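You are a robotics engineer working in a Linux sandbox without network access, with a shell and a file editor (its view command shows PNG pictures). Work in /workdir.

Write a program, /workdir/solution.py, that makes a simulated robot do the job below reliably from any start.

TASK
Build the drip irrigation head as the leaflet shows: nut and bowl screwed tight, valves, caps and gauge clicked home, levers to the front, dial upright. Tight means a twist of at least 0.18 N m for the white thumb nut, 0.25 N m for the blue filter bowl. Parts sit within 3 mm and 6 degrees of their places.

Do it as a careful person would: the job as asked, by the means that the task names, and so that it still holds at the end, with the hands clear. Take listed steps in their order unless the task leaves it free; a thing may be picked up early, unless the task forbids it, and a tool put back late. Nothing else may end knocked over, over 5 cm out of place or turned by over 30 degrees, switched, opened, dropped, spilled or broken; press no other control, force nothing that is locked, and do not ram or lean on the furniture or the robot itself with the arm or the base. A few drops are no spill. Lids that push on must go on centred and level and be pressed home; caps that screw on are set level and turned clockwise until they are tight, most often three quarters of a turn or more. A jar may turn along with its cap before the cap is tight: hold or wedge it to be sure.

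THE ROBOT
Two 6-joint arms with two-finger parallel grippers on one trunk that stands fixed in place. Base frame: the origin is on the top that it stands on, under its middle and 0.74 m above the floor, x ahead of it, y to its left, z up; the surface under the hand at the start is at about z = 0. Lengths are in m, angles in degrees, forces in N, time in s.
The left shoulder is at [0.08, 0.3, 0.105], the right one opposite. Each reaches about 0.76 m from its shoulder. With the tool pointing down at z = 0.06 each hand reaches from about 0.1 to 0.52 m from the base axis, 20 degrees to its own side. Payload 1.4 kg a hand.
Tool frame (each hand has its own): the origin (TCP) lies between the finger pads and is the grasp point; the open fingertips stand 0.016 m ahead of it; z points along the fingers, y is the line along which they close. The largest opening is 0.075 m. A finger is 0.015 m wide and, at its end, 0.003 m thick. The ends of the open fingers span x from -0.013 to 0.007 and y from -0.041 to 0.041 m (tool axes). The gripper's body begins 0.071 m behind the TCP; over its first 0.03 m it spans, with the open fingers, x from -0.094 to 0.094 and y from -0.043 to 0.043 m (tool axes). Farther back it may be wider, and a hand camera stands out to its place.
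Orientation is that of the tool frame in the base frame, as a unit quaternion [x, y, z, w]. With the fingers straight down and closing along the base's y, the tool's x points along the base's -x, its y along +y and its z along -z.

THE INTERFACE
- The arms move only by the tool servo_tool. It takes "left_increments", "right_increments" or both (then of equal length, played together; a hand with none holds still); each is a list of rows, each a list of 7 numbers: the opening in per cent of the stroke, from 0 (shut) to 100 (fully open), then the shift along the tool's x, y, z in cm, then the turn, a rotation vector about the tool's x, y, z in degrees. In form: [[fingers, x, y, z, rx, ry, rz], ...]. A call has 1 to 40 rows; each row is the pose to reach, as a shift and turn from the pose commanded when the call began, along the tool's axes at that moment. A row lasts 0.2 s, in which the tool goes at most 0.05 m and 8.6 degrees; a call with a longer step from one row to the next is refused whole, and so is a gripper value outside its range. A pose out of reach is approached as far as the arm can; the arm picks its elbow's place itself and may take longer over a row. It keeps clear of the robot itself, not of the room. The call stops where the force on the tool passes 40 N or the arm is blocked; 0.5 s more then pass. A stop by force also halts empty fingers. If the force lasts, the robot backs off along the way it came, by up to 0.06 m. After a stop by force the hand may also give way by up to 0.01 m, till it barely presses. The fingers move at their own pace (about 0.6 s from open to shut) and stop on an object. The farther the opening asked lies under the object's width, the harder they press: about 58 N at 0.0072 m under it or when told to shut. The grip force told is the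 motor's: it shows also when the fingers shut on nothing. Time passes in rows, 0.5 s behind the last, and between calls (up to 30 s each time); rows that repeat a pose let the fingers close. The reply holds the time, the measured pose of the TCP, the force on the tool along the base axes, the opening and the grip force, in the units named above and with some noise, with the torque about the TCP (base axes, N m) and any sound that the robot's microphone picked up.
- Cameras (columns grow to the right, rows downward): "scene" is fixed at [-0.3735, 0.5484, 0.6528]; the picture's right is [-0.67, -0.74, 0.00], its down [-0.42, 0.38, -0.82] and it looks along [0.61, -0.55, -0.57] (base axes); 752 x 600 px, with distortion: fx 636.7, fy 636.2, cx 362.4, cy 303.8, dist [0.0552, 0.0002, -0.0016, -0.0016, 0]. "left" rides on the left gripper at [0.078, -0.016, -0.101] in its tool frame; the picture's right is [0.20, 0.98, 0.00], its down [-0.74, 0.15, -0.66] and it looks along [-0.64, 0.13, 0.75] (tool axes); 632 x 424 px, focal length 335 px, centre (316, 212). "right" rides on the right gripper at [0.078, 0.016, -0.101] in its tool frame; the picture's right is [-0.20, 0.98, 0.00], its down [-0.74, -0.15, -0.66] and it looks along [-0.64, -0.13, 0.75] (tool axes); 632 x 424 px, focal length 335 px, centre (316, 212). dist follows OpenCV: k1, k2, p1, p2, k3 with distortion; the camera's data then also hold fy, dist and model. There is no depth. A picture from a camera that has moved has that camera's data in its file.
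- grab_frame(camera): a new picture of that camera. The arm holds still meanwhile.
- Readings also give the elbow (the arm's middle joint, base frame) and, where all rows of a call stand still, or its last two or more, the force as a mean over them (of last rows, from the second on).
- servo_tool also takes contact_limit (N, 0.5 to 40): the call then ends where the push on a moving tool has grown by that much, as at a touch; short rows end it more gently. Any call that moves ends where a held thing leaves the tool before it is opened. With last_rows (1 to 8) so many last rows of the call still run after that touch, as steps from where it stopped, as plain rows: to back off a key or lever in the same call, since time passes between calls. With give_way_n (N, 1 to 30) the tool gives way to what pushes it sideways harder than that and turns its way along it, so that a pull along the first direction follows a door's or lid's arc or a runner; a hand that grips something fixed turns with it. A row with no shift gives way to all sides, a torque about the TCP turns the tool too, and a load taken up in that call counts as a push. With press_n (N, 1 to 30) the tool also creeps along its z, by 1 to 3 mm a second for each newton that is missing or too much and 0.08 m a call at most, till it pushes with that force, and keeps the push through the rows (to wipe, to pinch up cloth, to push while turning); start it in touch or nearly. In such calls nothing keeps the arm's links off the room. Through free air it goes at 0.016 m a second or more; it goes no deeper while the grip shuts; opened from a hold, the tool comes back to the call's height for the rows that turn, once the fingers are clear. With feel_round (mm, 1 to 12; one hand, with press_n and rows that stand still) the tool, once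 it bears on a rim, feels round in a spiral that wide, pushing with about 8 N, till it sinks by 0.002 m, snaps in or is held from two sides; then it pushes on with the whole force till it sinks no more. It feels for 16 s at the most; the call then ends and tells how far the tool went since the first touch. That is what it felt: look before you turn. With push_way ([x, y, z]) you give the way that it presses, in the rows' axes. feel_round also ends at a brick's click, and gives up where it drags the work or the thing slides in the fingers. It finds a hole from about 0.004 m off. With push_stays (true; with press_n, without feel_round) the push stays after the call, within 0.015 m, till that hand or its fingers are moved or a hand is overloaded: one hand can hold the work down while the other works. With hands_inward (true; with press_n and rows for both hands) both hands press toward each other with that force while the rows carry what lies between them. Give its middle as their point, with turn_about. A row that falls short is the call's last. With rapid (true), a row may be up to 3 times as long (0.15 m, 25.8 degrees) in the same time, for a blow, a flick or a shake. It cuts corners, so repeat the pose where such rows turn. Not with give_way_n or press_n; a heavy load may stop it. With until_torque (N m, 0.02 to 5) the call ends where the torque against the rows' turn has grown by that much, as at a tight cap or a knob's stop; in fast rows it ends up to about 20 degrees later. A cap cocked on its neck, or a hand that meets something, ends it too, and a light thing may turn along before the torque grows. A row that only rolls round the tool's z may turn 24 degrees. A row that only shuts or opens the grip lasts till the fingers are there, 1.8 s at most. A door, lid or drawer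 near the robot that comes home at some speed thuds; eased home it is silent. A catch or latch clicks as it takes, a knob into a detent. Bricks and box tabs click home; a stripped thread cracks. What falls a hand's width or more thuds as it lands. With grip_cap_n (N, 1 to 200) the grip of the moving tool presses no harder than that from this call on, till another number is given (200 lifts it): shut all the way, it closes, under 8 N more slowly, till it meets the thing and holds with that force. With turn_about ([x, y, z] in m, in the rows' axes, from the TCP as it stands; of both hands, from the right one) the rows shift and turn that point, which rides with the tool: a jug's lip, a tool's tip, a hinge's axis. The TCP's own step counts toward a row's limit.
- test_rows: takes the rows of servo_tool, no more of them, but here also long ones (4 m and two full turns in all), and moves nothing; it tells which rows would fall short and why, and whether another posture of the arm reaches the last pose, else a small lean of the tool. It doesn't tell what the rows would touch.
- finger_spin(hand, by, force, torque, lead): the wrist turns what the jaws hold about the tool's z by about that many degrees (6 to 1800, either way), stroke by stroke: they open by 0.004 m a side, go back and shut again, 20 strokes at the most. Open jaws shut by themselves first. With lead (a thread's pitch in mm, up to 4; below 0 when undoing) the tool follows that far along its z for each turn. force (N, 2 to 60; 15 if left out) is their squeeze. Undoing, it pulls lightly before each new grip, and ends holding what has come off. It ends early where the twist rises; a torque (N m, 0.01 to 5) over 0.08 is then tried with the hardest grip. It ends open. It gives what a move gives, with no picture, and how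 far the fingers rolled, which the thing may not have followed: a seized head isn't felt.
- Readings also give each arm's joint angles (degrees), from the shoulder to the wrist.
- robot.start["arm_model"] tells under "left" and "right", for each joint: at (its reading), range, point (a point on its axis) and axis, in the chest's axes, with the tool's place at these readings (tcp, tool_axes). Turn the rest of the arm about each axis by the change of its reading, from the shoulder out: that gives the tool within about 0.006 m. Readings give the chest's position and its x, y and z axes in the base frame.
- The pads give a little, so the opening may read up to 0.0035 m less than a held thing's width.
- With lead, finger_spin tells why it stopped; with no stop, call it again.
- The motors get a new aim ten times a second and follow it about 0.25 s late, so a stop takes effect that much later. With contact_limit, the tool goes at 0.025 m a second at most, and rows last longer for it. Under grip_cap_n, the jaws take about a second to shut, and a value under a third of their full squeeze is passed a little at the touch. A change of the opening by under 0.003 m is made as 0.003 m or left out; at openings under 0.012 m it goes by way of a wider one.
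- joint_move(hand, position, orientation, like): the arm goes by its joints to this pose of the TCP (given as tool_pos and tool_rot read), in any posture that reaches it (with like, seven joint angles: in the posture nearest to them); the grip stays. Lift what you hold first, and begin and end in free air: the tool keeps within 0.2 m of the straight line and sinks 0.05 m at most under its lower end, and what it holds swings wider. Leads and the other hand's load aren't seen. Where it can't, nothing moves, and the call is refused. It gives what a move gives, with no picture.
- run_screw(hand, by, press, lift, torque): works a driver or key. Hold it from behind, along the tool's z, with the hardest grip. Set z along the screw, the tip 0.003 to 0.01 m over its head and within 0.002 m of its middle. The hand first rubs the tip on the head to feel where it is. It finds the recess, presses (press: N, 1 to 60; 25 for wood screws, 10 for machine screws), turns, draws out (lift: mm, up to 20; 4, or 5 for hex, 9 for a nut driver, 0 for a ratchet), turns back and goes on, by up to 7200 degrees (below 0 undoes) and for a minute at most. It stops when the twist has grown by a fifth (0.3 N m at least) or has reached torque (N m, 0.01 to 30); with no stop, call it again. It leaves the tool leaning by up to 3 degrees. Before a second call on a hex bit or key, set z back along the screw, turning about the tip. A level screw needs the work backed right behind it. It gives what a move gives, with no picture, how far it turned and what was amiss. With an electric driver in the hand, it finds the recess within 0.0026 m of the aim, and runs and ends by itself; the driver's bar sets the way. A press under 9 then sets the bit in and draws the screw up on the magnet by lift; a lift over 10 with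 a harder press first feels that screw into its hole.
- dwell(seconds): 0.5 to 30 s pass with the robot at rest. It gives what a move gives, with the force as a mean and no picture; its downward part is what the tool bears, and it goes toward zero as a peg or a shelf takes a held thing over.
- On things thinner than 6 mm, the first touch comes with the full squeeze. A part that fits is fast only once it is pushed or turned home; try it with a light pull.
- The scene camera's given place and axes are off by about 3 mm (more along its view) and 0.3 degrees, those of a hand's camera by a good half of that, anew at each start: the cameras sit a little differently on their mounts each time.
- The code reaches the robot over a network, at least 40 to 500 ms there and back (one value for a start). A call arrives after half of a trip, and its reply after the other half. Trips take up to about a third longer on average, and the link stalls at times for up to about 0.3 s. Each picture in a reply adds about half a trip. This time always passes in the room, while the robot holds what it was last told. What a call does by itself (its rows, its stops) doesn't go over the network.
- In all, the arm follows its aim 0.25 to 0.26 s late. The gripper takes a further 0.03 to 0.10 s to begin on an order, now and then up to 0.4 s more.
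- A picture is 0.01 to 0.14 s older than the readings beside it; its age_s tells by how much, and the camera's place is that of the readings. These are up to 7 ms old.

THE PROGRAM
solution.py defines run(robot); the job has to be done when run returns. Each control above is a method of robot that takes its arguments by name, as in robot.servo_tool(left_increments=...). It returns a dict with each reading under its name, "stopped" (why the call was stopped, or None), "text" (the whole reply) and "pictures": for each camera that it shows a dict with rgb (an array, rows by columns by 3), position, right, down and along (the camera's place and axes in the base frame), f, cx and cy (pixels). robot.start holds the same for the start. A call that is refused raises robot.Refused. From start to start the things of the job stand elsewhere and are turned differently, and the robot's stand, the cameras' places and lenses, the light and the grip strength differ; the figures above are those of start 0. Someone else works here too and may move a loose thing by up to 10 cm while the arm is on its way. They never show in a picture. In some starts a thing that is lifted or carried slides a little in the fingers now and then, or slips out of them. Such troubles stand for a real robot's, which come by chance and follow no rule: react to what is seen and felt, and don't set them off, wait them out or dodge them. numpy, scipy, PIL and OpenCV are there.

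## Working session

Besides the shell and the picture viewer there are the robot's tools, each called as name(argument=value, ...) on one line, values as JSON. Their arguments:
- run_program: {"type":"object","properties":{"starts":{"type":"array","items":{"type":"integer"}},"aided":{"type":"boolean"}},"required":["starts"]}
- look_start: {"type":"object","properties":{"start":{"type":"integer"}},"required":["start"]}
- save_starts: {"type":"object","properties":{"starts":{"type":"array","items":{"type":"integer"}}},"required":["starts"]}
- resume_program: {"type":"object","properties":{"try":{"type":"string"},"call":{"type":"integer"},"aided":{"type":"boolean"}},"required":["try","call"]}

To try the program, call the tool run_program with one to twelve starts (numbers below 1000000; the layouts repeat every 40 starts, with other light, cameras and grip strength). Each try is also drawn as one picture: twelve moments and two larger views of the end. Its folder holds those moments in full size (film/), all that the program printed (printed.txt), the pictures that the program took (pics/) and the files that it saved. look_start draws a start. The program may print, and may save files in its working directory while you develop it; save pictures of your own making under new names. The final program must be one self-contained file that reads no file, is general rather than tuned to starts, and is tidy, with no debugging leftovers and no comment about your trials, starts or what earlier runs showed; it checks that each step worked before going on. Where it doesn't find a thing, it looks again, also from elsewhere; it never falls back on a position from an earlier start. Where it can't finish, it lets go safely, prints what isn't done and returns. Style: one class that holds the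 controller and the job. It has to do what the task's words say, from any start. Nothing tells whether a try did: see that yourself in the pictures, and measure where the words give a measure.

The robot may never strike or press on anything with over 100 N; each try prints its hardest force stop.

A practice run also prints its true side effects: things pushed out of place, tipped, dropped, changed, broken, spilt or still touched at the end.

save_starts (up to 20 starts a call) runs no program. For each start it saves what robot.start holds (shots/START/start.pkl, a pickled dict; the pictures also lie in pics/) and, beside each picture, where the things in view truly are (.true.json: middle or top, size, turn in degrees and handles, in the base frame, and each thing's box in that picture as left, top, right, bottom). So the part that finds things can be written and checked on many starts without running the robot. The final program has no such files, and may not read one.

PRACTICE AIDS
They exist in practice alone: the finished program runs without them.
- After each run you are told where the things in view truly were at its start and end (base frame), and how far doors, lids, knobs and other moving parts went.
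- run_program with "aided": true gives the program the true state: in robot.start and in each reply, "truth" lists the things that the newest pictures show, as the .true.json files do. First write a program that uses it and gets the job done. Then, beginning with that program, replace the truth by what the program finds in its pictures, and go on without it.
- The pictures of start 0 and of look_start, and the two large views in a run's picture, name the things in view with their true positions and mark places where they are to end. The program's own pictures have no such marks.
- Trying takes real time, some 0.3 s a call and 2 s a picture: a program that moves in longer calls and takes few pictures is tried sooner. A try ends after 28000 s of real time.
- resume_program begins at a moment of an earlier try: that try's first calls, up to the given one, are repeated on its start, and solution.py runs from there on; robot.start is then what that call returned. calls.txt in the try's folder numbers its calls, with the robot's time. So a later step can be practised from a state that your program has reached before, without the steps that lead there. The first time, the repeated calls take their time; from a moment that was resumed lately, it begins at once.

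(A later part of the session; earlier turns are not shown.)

```bash
cd /workdir && cat src/60_do.py src/90_run.py
```

```text
    # ------------------------------------------------------------ taking hold and letting go

    def choose_part(self, seat):
        """The part that is on its way to the seat already, or else the one that is easiest to get there."""
        def candidates():
            return [part for part in self.loose_parts(seat.kind) if part.quality > 0.9]

        if any(part is seat.part for part in self.loose_parts(seat.kind)):
            return seat.part
        if not self.search(candidates, self.last_seen):
            raise Trouble("no %s is to be seen" % seat.kind.name)
        return min(candidates(), key=lambda part: self.plan(part, seat).cost)

    def reach_for(self, part, seat):
        """Brings a hand over the part for a close look, and returns the plan that holds after it."""
        plan = self.plan(part, seat)
        for _ in range(4):
            if not np.isfinite(plan.cost):
                self.forget(part)
                raise Trouble("the %s cannot be gripped where it lies" % seat.kind.name)
            arm, tool = plan.arm, part.pose @ plan.grasp
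            self.take_over(arm)
            self.trying = tool
            self.travel(arm, self.leaning(arm, drawn_back(tool), PADS), opening_for(part.kind, plan.grasp))
            part.quality = min(part.quality, 1.0)
            self.take_stock(self.look(arm), part.pose[:3, 3])
            print("  seen %s q %.1f turn_known %s" % (part.kind.name, part.quality, part.turn_known), self.versus(part.kind, part.pose))  # dev
            if part.kind is not seat.kind or part.quality <= 1.0:
                self.forget(part)
                raise Trouble("the %s is not where it was seen" % seat.kind.name)
            if part.kind.turns and part.pose[2, 2] > 0.9:
                self.search(lambda: part.turn_known, part.pose[:3, 3], 4)
            plan = self.plan(part, seat, settled=True)
            change = twist_between(drawn_back(part.pose @ plan.grasp), self.tool_of(arm))
            print("  plan %s %.1f lean %.0f change" % (plan.arm.name, plan.cost, angle_between((part.pose @ plan.grasp)[:3, 2], -Z) / DEG), change / UNITS)  # dev
            if np.isfinite(plan.cost) and plan.arm is arm and length(change[:3]) < 0.02 and length(change[3:]) < 40 * DEG:
                return plan
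        raise Trouble("the %s does not stay in view" % seat.kind.name)

    def pick_up(self, part, plan):
        """Grips the part as planned and lifts it."""
        arm, kind, tool = plan.arm, part.kind, part.pose @ plan.grasp
        arm.opening, self.trying = opening_for(kind, plan.grasp), tool
        place = apply(tool, PADS)
        if kind is RING and part.pose[2, 3] < 0.006:
            place -= 0.004 * Z
        self.approach(arm, tool, PADS, 0.01 if kind is RING else 0.018, 1.0 * MM)
        for _ in range(3):
            self.sink(arm, PADS, place - 0.002 * Z * (kind is RING), touching=False)
            if apply(self.tool_of(arm), PADS)[2] < place[2] + 0.002:
                break
        self.trim(arm, PADS, place, 1.5 * MM)
        print("  at grasp", twist_between(tool, self.tool_of(arm)) / UNITS)  # dev
        if apply(self.tool_of(arm), PADS)[2] > place[2] + 0.004:
            raise Trouble("the fingers stand on something at the %s" % kind.name)
        self.squeeze(arm, span_of(kind, plan.grasp), kind.squeeze, kind.name)
        tool = self.tool_of(arm)
        if kind is RING:
            tool = shifted(tool, (place - apply(tool, PADS))[2] * Z)
        self.forget(part)
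        part.grasp = part.gripped = centred(kind, inverse(tool) @ part.pose)
        part.gap, part.plan, part.troubles, arm.load = arm.gap, plan, 0, part
        self.glide(arm, shifted(tool, 0.03 * Z))

    def squeeze(self, arm, span, force, name):
        self.set_fingers(arm, 0, rows=5, grip_cap_n=force)
        if not max(span - 0.005, span / 3) < arm.gap < span + 0.003:
            raise Trouble("the fingers did not close on the %s (gap %.0f mm)" % (name, arm.gap / MM))

    def check_load(self, arm):
        """Looks how the load sits in the fingers: as it was gripped, unless it has clearly slid."""
        view, load = self.look(arm), arm.load
        tool = self.tool_of(arm)
        others = joined(self.fixed_solids(), self.loose_solids(), view.robot, self.leaflet)

        def fitted(grasp, shift, pitch, search):
            guess = tool @ grasp
            doubt = spread_at(spread([shift * MM, 0.5 * MM, shift * MM], np.array([0.5, pitch, 0.5]) * DEG),
                              tool @ pose(PADS), guess[:3, 3])
            doubt[3:, 3:] += np.outer(guess[:3, 2], guess[:3, 2]) * (4 * DEG * load.kind.lever) ** 2
            return fit_model(view, load.kind.shape, guess, doubt, others, search)

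        fit = fitted(load.gripped, 0.8, 1.2, 0)
        slid = max((fitted(motion(PADS, np.r_[0, 0, 0, 0, pitch * DEG, 0]) @ load.gripped, 4, 6, 20)
                    for pitch in ((0,) if fit.score > 0.6 else (0, -10, 10, -22, 22))), key=lambda fit: fit.score)
        print("  load %.2f %.1f" % (fit.score, fit.surprise), twist_between(load.gripped, inverse(tool) @ fit.pose) / UNITS, "slid %.2f" % slid.score, twist_between(load.gripped, inverse(tool) @ slid.pose) / UNITS, self.versus(load.kind, fit.pose))  # dev
        if slid.score > max(fit.score + 0.1, 0.35):
            fit, load.gripped = slid, inverse(tool) @ slid.pose
        if fit.score > 0.3:
            turned = read_turn(view, load.kind, fit.pose)
            load.grasp = inverse(tool) @ (fit.pose if turned is None else turned)
            load.turn_known |= turned is not None
            load.gripped = turned_like(load.gripped, load.grasp)

    def let_go(self, arm):
        """Opens the fingers and draws the hand back to where it has the part in view."""
        self.relax(arm)
        part, arm.load = arm.load, None
        part.pose, part.quality = self.tool_of(arm) @ part.grasp, 1.0
        self.parts.append(part)
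        self.set_fingers(arm, opening_for(part.kind, inverse(part.grasp)) - 0.002, rows=3)
        self.draw_back(arm)

    def draw_back(self, arm):
        tool = self.tool_of(arm)
        path = self.line_to(arm, shifted(tool, 0.02 * Z), PADS)
        self.follow(arm, path + self.line_to(arm, drawn_back(tool), PADS, shifted(tool, 0.02 * Z)), 0.4, 2, touching=True)

    # ------------------------------------------------------------ bringing a part to a place

    def holding_at(self, arm, target, height=None):
        """The tool's pose with the load at the target, or with its foot at that height over it."""
        return shifted(target, 0 if height is None else (height - target[2, 3]) * Z) @ inverse(arm.load.grasp)

    def foot_of(self, arm):
        return (self.tool_of(arm) @ arm.load.grasp)[:3, 3]

    def carry(self, arm):
        """Carries the load over the best place for it, and returns the place and the pose to rest at."""
        plan = arm.load.plan
        place, target = self.choose_place(arm, plan.places, plan.to_go, False)
        for _ in range(3):
            self.trying = self.holding_at(arm, target)
            height = 0.158 if place.final and place.kind is RING else target[2, 3] + place.rise + 0.006
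            self.travel(arm, self.leaning(arm, self.holding_at(arm, target, height), arm.load.grasp[:3, 3]))
            self.check_load(arm)
            before, (place, target) = target, self.choose_place(arm, plan.places, plan.to_go, True)
            if length(target[:3, 3] - before[:3, 3]) < 0.002 and angle_between(self.trying[:3, 0], self.holding_at(arm, target)[:3, 0]) < 20 * DEG:
                return place, target
        raise Trouble("the %s does not sit still in the fingers" % arm.load.kind.name)

    def pass_rim(self, arm, target, rim, bottom, narrow):
        """Lowers the load's foot past a rim; where it stands on the rim, it lifts it and tries round about."""
        entry, depth = max(rim - 0.004, bottom), max(rim - 0.014, bottom - 0.002 * narrow)
        for offset in SEEK:
            aim = shifted(target, offset)
            self.approach(arm, self.holding_at(arm, aim, entry), arm.load.grasp[:3, 3], rim + 0.004 - entry,
                          (0.6 if narrow else 1.5) * MM)
            if narrow or offset.any():
                self.check_load(arm)
                self.trim(arm, arm.load.grasp[:3, 3], aim[:3, 3], 0.4 * MM)
            foot, goal = arm.load.grasp[:3, 3], self.holding_at(arm, aim, entry)
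            print("  over rim %.0f" % (rim / MM), twist_between(target, self.tool_of(arm) @ arm.load.grasp) / UNITS)  # dev
            free = arm.push
            self.sink(arm, foot, apply(goal, foot), self.line_to(arm, self.holding_at(arm, aim, depth), foot, goal))
            rest = arm.aim
            for force in (0, 3, 8) if narrow else (0, 3):
                if force:
                    self.press(arm, rest, foot, force)
                print("  sunk", force, twist_between(target, self.tool_of(arm) @ arm.load.grasp) / UNITS, arm.push - free, self.versus(arm.load.kind, target))  # dev
                if self.foot_of(arm)[2] + FLEX * max(arm.push - free, 0) < max(rim - 0.004, (rim + bottom) / 2):
                    return
            self.glide(arm, self.holding_at(arm, aim, rim + 0.007), foot, touching=True)
        raise Trouble("the %s does not go in" % arm.load.kind.name)

    def set_down(self, arm, place, target):
        """Lowers the load until it rests at the target."""
        height = target[2, 3]
        for rim, following in zip(place.rims, place.rims[1:] + [None]):
            self.pass_rim(arm, target, rim, height if following is None else following + 0.005, following is None)
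        if place.pushed:
            return self.push_home(arm)
        foot = arm.load.grasp[:3, 3]
        if not place.rims:
            self.approach(arm, self.holding_at(arm, target), foot, 0.008, 1.5 * MM)
            self.sink(arm, foot, target[:3, 3] - 0.003 * Z)
        for press in (0.002, 0.006, 0.012):
            print("  down", twist_between(target, self.tool_of(arm) @ arm.load.grasp) / UNITS, arm.push, self.versus(arm.load.kind, target))  # dev
            if self.foot_of(arm)[2] < height + 0.0015:
                return
            self.glide(arm, self.holding_at(arm, target, height - press), foot, touching=True)
        if self.foot_of(arm)[2] > height + 0.004:
            raise Trouble("the %s does not come down to its place" % arm.load.kind.name)

    def push_home(self, arm):
        """Pushes the load down, ever harder, until it clicks."""
        rest = arm.aim
        for force in range(8, 45, 4):
            if self.snaps or self.press(arm, rest, arm.load.grasp[:3, 3], force)["stopped"]:
                break
        print("  pushed", force, arm.force, self.foot_of(arm) / MM, self.versus(arm.load.kind, self.tool_of(arm) @ arm.load.grasp))  # dev
        self.drive(arm, [rest], 0.25)
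        if not self.snaps:
            raise Trouble("the %s did not click home" % arm.load.kind.name)

    def hook_ring(self, arm, target):
        """Leads the ring down the spindle, hooks one side over the neck and lays it level round it."""
        low = -self.holding_at(arm, target)[:3, 0]

        def goal(height, shift, tilt):
            return self.holding_at(arm, nudged(target, np.r_[shift * MM * low, tilt * DEG * np.cross(Z, low)]), height * MM)

        self.glide(arm, goal(90, 3, 8), arm.load.grasp[:3, 3])
        self.check_load(arm)
        self.approach(arm, goal(74, 3, 8), arm.load.grasp[:3, 3], 0.005, 0.6 * MM)
        self.check_load(arm)
        foot = arm.load.grasp[:3, 3]
        self.trim(arm, foot, apply(goal(79, 3, 8), foot), 0.5 * MM)
        for step in ((68, 3, 8), (66, -3, 7), (64, -4, 0), (64, 0, 0)):
            self.glide(arm, goal(*step), foot, touching=True)
            print("  hook", step, twist_between(target, self.tool_of(arm) @ arm.load.grasp) / UNITS, arm.force, self.versus(RING, target))  # dev
        if self.foot_of(arm)[2] > target[2, 3] + 0.003:
            raise Trouble("the ring does not go over the neck")

    def drop_ring(self, arm, target):
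        """Opens the fingers a little and rolls the hand away from the spindle, so that the ring slides down."""
        self.relax(arm)
        part, arm.load = arm.load, None
        part.pose, part.quality = target, 1.0
        self.parts.append(part)
        tool = self.tool_of(arm)
        tips = np.array([0, 0, 0.0133])
        axis = np.cross(Z, unit((tool[:3, 3] - target[:3, 3]) * [1, 1, 0]))
        self.set_fingers(arm, 0.013, rows=3)
        print("  opened", twist_between(tool, self.tool_of(arm)) / UNITS, self.versus(RING, target))  # dev
        self.glide(arm, motion(apply(tool, tips), np.r_[0, 0, 0, 8 * DEG * axis]) @ tool, tips, touching=True)
        print("  rolled", twist_between(tool, self.tool_of(arm)) / UNITS, self.versus(RING, target))  # dev
        self.draw_back(arm)

    # ------------------------------------------------------------ screwing

    def best_stroke(self, part, seat):
        """The arm that can turn the part farthest at a time, and its tool poses along that stroke."""
        tilts = np.array([0, 8, -8, 16, -16, 24, -24]) * DEG
        grasps = pose(seat.thread.grip * Z, about(2, -SPINS)[:, None] @ about(1, np.pi - tilts)) @ pose(-PADS)
        place = make_place(part.kind, seat.loose.pose)
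        place.rise, strokes = -0.005, []
        for arm in self.arms:
            costs = self.grasp_costs(arm, part, place, grasps)
            for first, tilt in np.argwhere(np.isfinite(costs)):
                spins = np.roll(np.arange(len(SPINS)), -first)
                spins = spins[:np.argmin(np.isfinite(costs[spins, tilt]))]
                merit = len(spins) - 0.25 * costs[spins, tilt].sum() - abs(tilts[tilt]) / (5 * DEG)
                if len(spins) > 3:
                    strokes.append((merit, arm, place.pose @ grasps[spins, tilt]))
        if not strokes:
            raise Trouble("neither hand can turn the %s" % part.kind.name)
        return max(strokes, key=lambda stroke: stroke[0])[1:]

    def withstands(self, arm, tool, axis, twist):
        """Turns the gripped part on in small steps, and tells whether it holds out against that twist."""
        held = 0
        for angle in np.arange(3, 25, 3) * DEG:
            self.follow(arm, [self.angles_for(arm, motion(axis, np.r_[0, 0, -0.003, -angle * Z]) @ tool)], 0.3, 2, True)
            print("  firm %.0f" % (angle / DEG), arm.twist, twist_between(tool, self.tool_of(arm)) / UNITS)  # dev
            held += arm.twist > twist
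            if held == 2 or arm.twist > 1.3 * twist:
                return True
        return False

    def screw_tight(self, part, seat):
        """Turns the part clockwise, stroke by stroke, until it takes clearly more twist than it has to hold."""
        kind, thread = part.kind, seat.thread
        arm, tools = self.best_stroke(part, seat)
        at = door = int(np.abs(self.angles_for(arm, tools)[:, 5]).argmin())
        travel, step = seat.loose.pose[2, 3] - seat.pose[2, 3], thread.pitch / len(SPINS)
        sunk = np.clip(seat.loose.pose[2, 3] - part.pose[2, 3], 0, travel)
        opening, self.trying = min(kind.width + 0.015, STROKE), tools[door]
        self.take_over(arm)
        self.travel(arm, self.leaning(arm, shifted(tools[door], (kind.height - thread.grip + 0.02) * Z), PADS), opening)
        self.look(arm)
        self.glide(arm, shifted(tools[door], -sunk * Z))
        print("  stroke", arm.name, len(tools), door, "lean %.0f" % (angle_between(tools[0, :3, 2], -Z) / DEG))  # dev
        twists, firm, tight = [], False, False
        for _ in range(int((travel + 3 * thread.pitch) / step / (len(tools) - 1)) + 4):
            stroke = shifted(tools, -min(sunk, travel) * Z)
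            self.follow(arm, self.angles_for(arm, stroke[at::-1]), hold=2)
            self.trim(arm, PADS, apply(stroke[0], PADS), 1.2 * MM)
            self.squeeze(arm, kind.width, np.interp((sunk - travel) / thread.pitch, (1, 3), (30, 58)) if firm else 22, kind.name)
            running = np.clip(np.median(twists), 0.04, 0.14) if twists else 0.1
            tight = firm and self.withstands(arm, self.tool_of(arm), seat.pose[:3, 3], running + 1.5 * thread.twist)
            if not tight:
                pace = 1.0 if sunk + len(tools) * step < travel - 0.2 * thread.pitch else 0.55
                path = self.angles_for(arm, shifted(stroke[1 + firm:], -0.004 * Z))
                stopped = self.follow(arm, path, pace, 2, True, until_torque=0.16)["stopped"]
                twists.append(arm.twist)
            at = int(length(twist_between(self.tool_of(arm), stroke)[:, 3:]).argmin())
            sunk += at * step
            print("  stroke at %d sunk %.1f" % (at, sunk / MM), arm.twist, twist_between(stroke[at], self.tool_of(arm)) / UNITS, self.versus(kind, seat.pose))  # dev
            arm.opening = opening
            self.relax(arm, 3)
            if tight:
                break
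            firm = bool(stopped) or twists[-1] > running + 0.12 or sunk > travel + 0.7 * thread.pitch
        self.follow(arm, self.angles_for(arm, stroke[np.linspace(at, door, abs(at - door) + 1, dtype=int)]), hold=2)
        self.glide(arm, shifted(stroke[door], max(kind.height - thread.grip + 0.02, 0.05) * Z))
        part.pose = seat.pose
        if not tight:
            raise Trouble("the %s does not come tight" % kind.name)

    # ------------------------------------------------------------ the job

    def inspect(self, arm, part, seat):
        """Looks whether the part sits at its seat, and if so ticks the seat off."""
        view, kind = self.look(arm), part.kind
        home = turned_like(seat.pose, part.pose)
        others = joined(self.fixed_solids(), self.loose_solids(but=part), view.robot, self.leaflet)
        doubt = spread(np.array([0.5, 0.5, 3]) * MM, np.array([2, 2, 5 if kind.lever else 0.01]) * DEG)
        fit = max((fit_model(view, kind.shape, shifted(home, rise * Z), doubt, others) for rise in (0, 0.004, 0.008)),
                  key=lambda fit: fit.score)
        turned = read_turn(view, kind, fit.pose)
        found = fit.pose if turned is None else turned
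        miss = twist_between(seat.pose, found)
        print("  inspect %s score %.2f n %d" % (kind.name, fit.score, fit.count), miss / UNITS, turned is not None, self.versus(kind, seat.pose))  # dev
        if fit.score < 0.35 or length(miss[:3]) > 0.003:
            self.take_stock(view, seat.pose[:3, 3])
            raise Trouble("the %s does not sit right" % kind.name)
        part.pose, part.fitted, seat.done = turned_like(seat.pose, found), True, True

    def advance(self, seat):
        """Takes a part one move nearer to being fitted at the seat."""
        arm = self.busy
        if arm.load is None:
            part = seat.part = self.choose_part(seat)
            if seat.thread and length((part.pose - seat.pose)[:2, 3]) < 0.004:
                self.screw_tight(part, seat)
                return self.inspect(self.busy, part, seat)
            self.pick_up(part, self.reach_for(part, seat))
            arm = self.busy
        self.deliver(arm, seat)

    def deliver(self, arm, seat):
        """Brings the load to its next place, and checks it there if that is its seat."""
        part = arm.load
        place, target = self.carry(arm)
        print("  to", "final" if place.final else "spare", target[:3, 3] / MM, "lean %.0f" % (angle_between(self.holding_at(arm, target)[:3, 2], -Z) / DEG))  # dev
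        self.snaps = 0
        if place.final and part.kind is RING:
            self.hook_ring(arm, target)
            self.drop_ring(arm, target)
        else:
            self.set_down(arm, place, target)
            self.let_go(arm)
            part.pose = target
        if place.final and not seat.thread:
            self.inspect(arm, part, seat)

    def send_aside(self, part):
        """Changes the plan for a held part, so that it is put down next."""
        places = self.spare_places(part, False) + self.spare_places(part, True)
        to_go = [place.barred + 3 * (abs(place.pose[2, 2]) < 0.5) for place in places]
        part.plan = SimpleNamespace(places=places, to_go=np.array(to_go))

    def back_off(self):
        """After a trouble, lifts the hand clear and notes its pose as one to avoid."""
        arm = self.busy
        if self.trying is not None:
            self.failed.append(self.trying)
        self.trying = None
        if arm.load is not None:
            arm.load.troubles += 1
            if arm.load.troubles > 1:
                self.send_aside(arm.load)
        elif arm.opening < 0.001:
            self.set_fingers(arm, max(arm.gap + 0.012, 0.02))
        if self.tool_of(arm)[2, 3] < 0.22:
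            self.draw_back(arm)

    def persist(self, step, done, troubles):
        """Repeats the step until done() holds, backing off after each trouble; tells whether it came to that."""
        pending = None
        for _ in range(troubles + 12):
            try:
                if pending is not None:
                    pending = None
                    self.back_off()
                if done() or not troubles:
                    break
                step()
            except Trouble as trouble:
                print("Trouble: %s." % trouble)
                pending, troubles = trouble, max(troubles - 1, 0)
        return done()

    def fill(self, seat):
        self.failed, self.last_seen = [], None
        if not self.persist(lambda: self.advance(seat), lambda: seat.done, 10):
            raise Trouble("the %s could not be fitted" % seat.kind.name)

    def prepare(self):
        self.find_bench()
        self.make_seats()
        for arm in self.arms:
            self.find_errors(arm)
        self.search(self.all_found)

    def clear_away(self):
        """Puts down what a hand still holds, and parks both arms."""
        def step():
            arm = self.busy
            if arm.load is not None:
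                self.send_aside(arm.load)
                self.deliver(arm, None)
            self.take_over(self.other(arm))
            self.take_over(arm)

        def parked():
            return all(arm.load is None and np.abs(arm.q - parked_posture(arm)).max() <= 5 * DEG for arm in self.arms)

        self.persist(step, parked, 4)

    def build(self):
        try:
            self.prepare()
            for seat in self.seats:
                self.fill(seat)
        except Trouble as trouble:
            print("Stopped: %s." % trouble)
        self.clear_away()
        left = [seat.kind.name for seat in self.seats if not seat.done] if self.seats else ["all parts"]
        print("Not fitted: %s." % ", ".join(left) if left else "The head is built.")


def run(robot):
    Assembler(robot).build()
```

```bash
cd /workdir && sed -n 276,298p src/40_job.py; cat src/20_vision.py
```

```text
    def approach(self, arm, goal, point, height, within):
        """Brings the tool's point that high over its place at the goal, all joints taking a short run-up."""
        place = apply(goal, point) + height * Z
        q = self.with_elbow_still(arm, self.angles_for(arm, goal), point, place)
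        before = self.angles_for(arm, shifted(self.tool_of(arm, q), 0.008 * Z))
        run_up = np.where(q >= before, 1, -1) * np.maximum(np.abs(q - before), RUN_UP)
        run_up[[0, 4, 5]] = np.where(np.abs(q - before) < RUN_UP / 2, RUN_UP, run_up)[[0, 4, 5]]
        path = self.line_to(arm, self.tool_of(arm, q - run_up), point)[:-1] + [q - run_up, q - 0.5 * run_up, q]
        if self.follow(arm, path, 0.5, hold=2)["stopped"]:
            raise Trouble("the %s hand ran into something" % arm.name)
        self.trim(arm, point, place, within)

    def sink(self, arm, point, place, then=(), touching=True):
        """Lowers the tool's point to the place with the elbow still, and goes on through the postures then."""
        now = apply(self.tool_of(arm), point)
        path = [self.with_elbow_still(arm, arm.q, point, now + share * (place - now)) for share in (0.5, 1)]
        return self.follow(arm, path + list(then), 0.25, 2, touching)

    def trim(self, arm, point, place, within):
        """Moves the tool's point sideways over the place, by the two joints that run smoothly enough for that."""
        for _ in range(4):
            now = apply(self.tool_of(arm), point)
            self.robot.note("miss", miss=place - now)  # dev

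# ---------------------------------------------------------------- pictures and models in them

def make_view(picture):
    """A picture freed of lens distortion, with its pinhole camera."""
    rgb = np.ascontiguousarray(picture["rgb"]).astype(np.uint8)
    f, cx, cy = picture["f"], picture["cx"], picture["cy"]
    if picture.get("dist") is not None:
        lens = np.array([[f, 0, cx], [0, picture.get("fy", f), cy], [0, 0, 1.0]])
        ideal = np.array([[f, 0, cx], [0, f, cy], [0, 0, 1.0]])
        maps = cv2.initUndistortRectifyMap(lens, np.array(picture["dist"], float), None, ideal,
                                           rgb.shape[1::-1], cv2.CV_32FC1)
        rgb = cv2.remap(rgb, *maps, cv2.INTER_CUBIC, borderMode=cv2.BORDER_REPLICATE)
    axes = np.array([picture["right"], picture["down"], picture["along"]], float).T
    axes = Rotation.from_matrix(axes).as_matrix()
    return SimpleNamespace(image=cv2.GaussianBlur(rgb.astype(np.float32), (0, 0), 0.6), f=f,
                           centre=np.array([cx, cy]), size=np.array(rgb.shape[1::-1]),
                           pose=pose(picture["position"], axes), screens=[], steps={})


def project(view, points):
    local = (np.asarray(points) - view.pose[:3, 3]) @ view.pose[:3, :3]
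    return view.f * local[..., :2] / np.maximum(local[..., 2:], 1e-3) + view.centre


def rays(view, pixels):
    flat = (np.asarray(pixels) - view.centre) / view.f
    return unit(np.concatenate([flat, np.ones_like(flat[..., :1])], -1)) @ view.pose[:3, :3].T


def on_plane(view, pixels, height):
    way = rays(view, pixels)
    eye = view.pose[:3, 3]
    return eye + way * ((height - eye[2]) / np.minimum(way[..., 2:], -1e-3))


def inside(view, pixels, margin=3):
    return ((pixels >= margin) & (pixels < view.size - 1 - margin)).all(-1)


def sample(image, pixels):
    grid = pixels.reshape(len(pixels), -1, 2).astype(np.float32)
    values = cv2.remap(image, grid[..., 0], grid[..., 1], cv2.INTER_LINEAR, borderMode=cv2.BORDER_REPLICATE)
    return values.reshape(pixels.shape[:-1] + image.shape[2:])


def cast(solids, eye, ways):
    """Distance, number of the solid (-1 for the bench) and colour that each ray meets first."""
    depth = np.where(ways[:, 2] < 0, (-0.0005 - eye[2]) / np.minimum(ways[:, 2], -1e-6), 9.0)
    which = np.full(len(ways), -1)
    colour = np.tile(np.array(COLOURS["bench"], float), (len(ways), 1))
    to = solids["centre"] - eye
    along = ways @ to.T
    ray, solid = np.nonzero((to * to).sum(1) - along ** 2 < (solids["half"] ** 2).sum(1))
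    if not len(ray):
        return depth, which, colour
    axes, half = solids["axes"][solid], solids["half"][solid]
    start = np.einsum("ni,nij->nj", -to, solids["axes"])[solid]
    way = np.einsum("ni,nij->nj", ways[ray], axes) + 1e-12
    entries = (-np.sign(way) * half - start) / way
    leave = ((np.sign(way) * half - start) / way).min(1)
    face = entries.argmax(1)
    enter = entries.max(1)
    normal = -np.sign(way) * np.eye(3)[face]
    a = (way[:, :2] ** 2).sum(1)
    nearest = -(start[:, :2] * way[:, :2]).sum(1) / a
    miss = ((start[:, :2] + nearest[:, None] * way[:, :2]) ** 2).sum(1)
    is_round = solids["round"][solid]
    chord = np.sqrt(np.maximum(half[:, 0] ** 2 - miss, 0) / a)
    wall = is_round & (nearest - chord >= enter)
    enter = np.where(wall, nearest - chord, enter)
    leave = np.where(is_round, np.minimum(leave, nearest + chord), leave)
    chord = np.sqrt(np.maximum(solids["bore"][solid] ** 2 - miss, 0) / a)
    in_bore = np.abs(enter - nearest) < chord
    enter = np.where(in_bore, nearest + chord, enter)
    radial = unit((start + enter[:, None] * way) * [1, 1, 0])
    normal = np.where(in_bore[:, None], -radial, np.where(wall[:, None], radial, normal))
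    shade = (0.76 + solids["top_light"][solid] * (axes[:, 2] * normal).sum(1)) * np.where(in_bore, 0.45, 1)
    hits = np.nonzero((enter < leave) & (enter > 0) & (enter < depth[ray]))[0]
    hits = hits[np.argsort(-enter[hits])]
    depth[ray[hits]], which[ray[hits]] = enter[hits], solid[hits]
    colour[ray[hits]] = solids["colour"][solid[hits]] * shade[hits, None]
    return depth, which, colour


def screen_depth(view, ways):
    """Distance to the robot's own parts along each ray."""
    depth = np.full(len(ways), np.inf)
    for planes in view.screens:
        slope = ways @ planes[:, :3].T + 1e-12
        reach = -(planes[:, :3] @ view.pose[:3, 3] + planes[:, 3]) / slope
        enter = np.where(slope < 0, reach, 0).max(1)
        hit = enter < np.where(slope > 0, reach, np.inf).min(1)
        depth[hit] = np.minimum(depth[hit], enter[hit])
    return depth


def outline_points(solid, eye, step):
    """Points and tangents, in the solid's own frame, along all that may show as an edge."""
    half = solid["half"]
    points, tangents = [], []

    def line(middle, axis):
        count = max(1, int(round(2 * half[axis] / step)))
        points.append(middle + np.outer((2 * np.arange(count) + 1) / count - 1, np.eye(3)[axis] * half[axis]))
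        tangents.append(np.tile(np.eye(3)[axis], (count, 1)))

    if not solid["round"]:
        for axis in range(3):
            for signs in ((0, 1, 1), (0, 1, -1), (0, -1, 1), (0, -1, -1)):
                middle = np.roll(signs, axis) * half
                if ((eye - middle) * middle > 0).any():
                    line(middle, axis)
        return np.vstack(points), np.vstack(tangents)
    for radius in (half[0], solid["bore"]):
        if radius > 0:
            angles = np.linspace(0, 2 * np.pi, max(6, int(2 * np.pi * radius / step)), endpoint=False)
            c, s = np.cos(angles), np.sin(angles)
            for end in (-1, 1):
                points.append(np.c_[radius * c, radius * s, np.full(len(c), end * half[2])])
                tangents.append(np.c_[-s, c, 0 * c])
    distance = np.hypot(*eye[:2])
    if distance > half[0]:
        for side in (-1, 1):
            line(half[0] * heading(np.arctan2(eye[1], eye[0]) + side * np.arccos(half[0] / distance)), 2)
    return np.vstack(points), np.vstack(tangents)


def colour_code(log_rgb):
    """Brightness and two hue parts, weighted by how far each can be trusted."""
    return log_rgb @ np.array([[0.33, 1.3, 0.65], [0.34, -1.3, 0.65], [0.33, 0, -1.3]], np.float32)


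def expected_edges(view, solids, others=None, spacing=4.0):
    """The edges of the solids that the view should show, each with its change of colour."""
    eye = view.pose[:3, 3]
    scene = solids if others is None else np.concatenate([solids, others])
    to = solids["centre"] - eye
    distance, radius = np.linalg.norm(to, axis=1), np.linalg.norm(solids["half"], axis=1)
    cone = np.arctan(np.linalg.norm(view.size) / 2 / view.f) + np.arcsin(np.minimum(radius / distance, 1))
    seen = np.nonzero(solids["traced"] & (to @ view.pose[:3, 2] > distance * np.cos(cone)))[0]
    points, tangents, owners = [np.zeros((0, 3))], [np.zeros((0, 3))], [np.zeros(0, int)]
    for number in seen:
        solid = solids[number]
        step = spacing * distance[number] / view.f * (2.5 if radius[number] > 0.1 else 1)
        p, t = outline_points(solid, -to[number] @ solid["axes"], step)
        points.append(p @ solid["axes"].T + solid["centre"])
        tangents.append(t @ solid["axes"].T)
        owners.append(np.full(len(p), number))
    points, tangents, owners = np.vstack(points), np.vstack(tangents), np.concatenate(owners)
    pixels = project(view, points)
    keep = inside(view, pixels) & ((points - eye) @ view.pose[:3, 2] > 0.03) & (points[:, 2] > -0.02)
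    points, tangents, owners, pixels = points[keep], tangents[keep], owners[keep], pixels[keep]
    run = project(view, points + tangents * 1e-4) - pixels
    normals = unit(run[:, ::-1] * [1, -1])
    ways = rays(view, np.vstack([pixels - 0.8 * normals, pixels + 0.8 * normals]))
    lift = max(0.0, -(points[:, 2].min() if len(points) else 0.0))
    scene = scene.copy()
    scene["centre"][:, 2] += lift
    depth, which, colour = (v.reshape((2, len(points)) + v.shape[1:]) for v in cast(scene, eye + lift * Z, ways))
    range_ = np.linalg.norm(points - eye, axis=1)
    tolerance = 0.003 + np.sqrt(2 * scene["half"][owners, :2].min(1) * range_ / view.f)
    own = (which == owners) & (np.abs(depth - range_) < tolerance)
    change = colour_code(np.log(colour[1] + 12) - np.log(colour[0] + 12))
    change[((which >= 0) & scene["shiny"][which]).any(0) & (colour.min(2) > 70).all(0), 0] = 0
    hidden = screen_depth(view, ways).reshape(2, -1) < depth
    keep = own.any(0) & (depth > range_ - tolerance).all(0) & ~hidden.any(0)
    keep &= np.linalg.norm(change, axis=1) > 0.1
    keep &= np.linalg.norm(run, axis=1) > 0.2 * 1e-4 * view.f / range_
    return SimpleNamespace(points=points[keep], normals=normals[keep], change=change[keep], owners=owners[keep])


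def agreement(step, change):
    """How well the seen steps of colour bear out the expected ones: near 1 for a clear match."""
    size = np.linalg.norm(change, axis=-1)
    along = (step * change).sum(-1) / size
    across = np.sqrt(np.maximum((step * step).sum(-1) - along ** 2, 0))
    return (along - 0.5 * across) / (0.45 * size + 0.03)


def trace_edges(view, edges, pixels, reach):
    """Offset along each normal to the best matching edge in the picture, and its strength."""
    offsets = np.arange(-reach - 2, reach + 2.01, 0.5)
    line = pixels[:, None] + offsets[:, None] * edges.normals[:, None]
    side = (edges.normals[:, ::-1] * [1, -1])[:, None]
    profile = sum(sample(view.image, line + k * side) for k in (-1.2, 0, 1.2)) / 3
    before, after, offsets = profile[:, :-4], profile[:, 4:], offsets[2:-2]
    score = agreement(colour_code(np.log(after + 12) - np.log(before + 12)), edges.change[:, None])
    peak = (score[:, 1:-1] >= score[:, :-2]) & (score[:, 1:-1] > score[:, 2:])
    merit = np.tanh(np.maximum(score[:, 1:-1], 0)) * np.exp(-0.5 * (offsets[1:-1] / reach) ** 2) * peak
    best = merit.argmax(1) + 1
    rows = np.arange(len(best))
    strength = np.where(peak[rows, best - 1], np.clip(score[rows, best], 0, 1), 0)
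    slope = ((after - before) * (after - before)[rows, best][:, None]).sum(-1)
    for _ in range(3):
        best = np.clip(best + (slope[rows, best + 1] > slope[rows, best]) * 1
                       - (slope[rows, best - 1] > slope[rows, best]) * 1, 1, len(offsets) - 2)
    left, middle, right = (slope[rows, best + k] for k in (-1, 0, 1))
    fraction = np.clip(0.5 * (left - right) / np.minimum(left - 2 * middle + right, -1e-6), -1, 1)
    return offsets[best] + 0.5 * fraction, strength


def edge_slopes(view, points, normals, pivot):
    """Pixels that each edge moves along its normal for a twist about the pivot."""
    local = (points - view.pose[:3, 3]) @ view.pose[:3, :3]
    by_local = view.f / local[:, 2:] * np.c_[normals, -(normals * local[:, :2]).sum(1) / local[:, 2]]
    by_point = by_local @ view.pose[:3, :3].T
    return np.c_[by_point, np.cross(points - pivot, by_point)]


def edge_scores(view, edges, place, coarse):
    """How well some of the edges match the picture at each of the places that place(points) gives."""
    if coarse not in view.steps:
        code = colour_code(np.log(cv2.GaussianBlur(view.image, (0, 0), 0.7 * coarse) + 12))
        gain = (1.1 + 1.1 * coarse) / 8
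        view.steps[coarse] = [gain * cv2.Sobel(code, cv2.CV_32F, *d) for d in ((1, 0), (0, 1))]
    chosen = slice(None, None, 1 + len(edges.points) // 260)
    grid = place(edges.points[chosen])
    normals = edges.normals[chosen].astype(np.float32)
    step = sum(sample(image, grid) * normals[:, None, k, None] for k, image in enumerate(view.steps[coarse]))
    return np.clip(agreement(step, edges.change[chosen, None].astype(np.float32)), -0.2, 1).mean(0)


def lattice(*spans):
    return np.stack(np.meshgrid(*spans, indexing="ij"), -1).reshape(-1, len(spans))


def best_shift(view, edges, reach):
    """The shift in the picture, by reach pixels at most, with which the edges match best."""
    stride = 1 if reach <= 8 else 2 if reach <= 40 else 3
    span = np.arange(-(reach // stride), reach // stride + 1) * stride
    shifts = lattice(span, span)
    scores = edge_scores(view, edges, lambda points: project(view, points)[:, None] + shifts, stride)
    return shifts[(scores - 0.06 * (shifts ** 2).sum(1) / reach ** 2).argmax()]


def fit_model(view, shape, guess, covariance, others=None, search=0, reaches=(6, 4, 2.5, 2)):
    """The pose near the guess at which the shape's edges match the picture.

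    The covariance tells how far the guess may be off, as a twist about its origin. With search,
    the best shift within so many pixels is taken first.
    """
    stiffness = np.linalg.inv(covariance)
    found = SimpleNamespace(pose=guess, score=0.0, count=0, information=np.zeros((6, 6)), surprise=0.0)
    for round_, reach in enumerate(((None,) if search else ()) + tuple(reaches)):
        edges = expected_edges(view, placed(shape, found.pose), others, 4.0 if reach else 3.0)
        if len(edges.points) < 8:
            found.score, found.count = 0.0, len(edges.points)
            return found
        pixels = project(view, edges.points)
        if reach is None:
            offset = edges.normals @ best_shift(view, edges, int(search))
            strength, scale = np.ones(len(offset)), 1e3
        else:
            offset, strength = trace_edges(view, edges, pixels, reach)
            scale = 0.35 + 0.2 * reach
        targets = pixels + offset[:, None] * edges.normals
        local = apply(inverse(found.pose), edges.points)
        noise = (0.6 if reach and reach < 3 else 1.2 if reach else 4.0) * max(1.0, np.sqrt(len(local) / 150))
        for iteration in range(5):
            points = apply(found.pose, local)
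            miss = ((targets - project(view, points)) * edges.normals).sum(1)
            width = scale * (3.0, 2.0, 1.4, 1.0, 1.0)[iteration]
            weight = strength * (strength > 0.15) / (1 + (miss / width) ** 2) ** 2 / noise ** 2
            slopes = edge_slopes(view, points, edges.normals, found.pose[:3, 3])
            found.information = slopes.T @ (slopes * weight[:, None])
            drift = twist_between(guess, found.pose)
            found.pose = nudged(found.pose, np.linalg.solve(found.information + stiffness,
                                                            slopes.T @ (weight * miss) - stiffness @ drift))
        merit = np.minimum(np.linalg.norm(edges.change, axis=1), 0.6)
        match = np.minimum(strength / 0.6, 1) * np.exp(-0.5 * (miss / 0.9) ** 2)
        found.score, found.count = float(match @ merit / merit.sum()), len(local)
        found.edges, found.match, found.miss = edges, match, miss
    found.drift = drift = twist_between(guess, found.pose)
    found.surprise = float(np.sqrt(drift @ stiffness @ drift))
    found.covariance = np.linalg.inv(found.information + stiffness)
    return found
```

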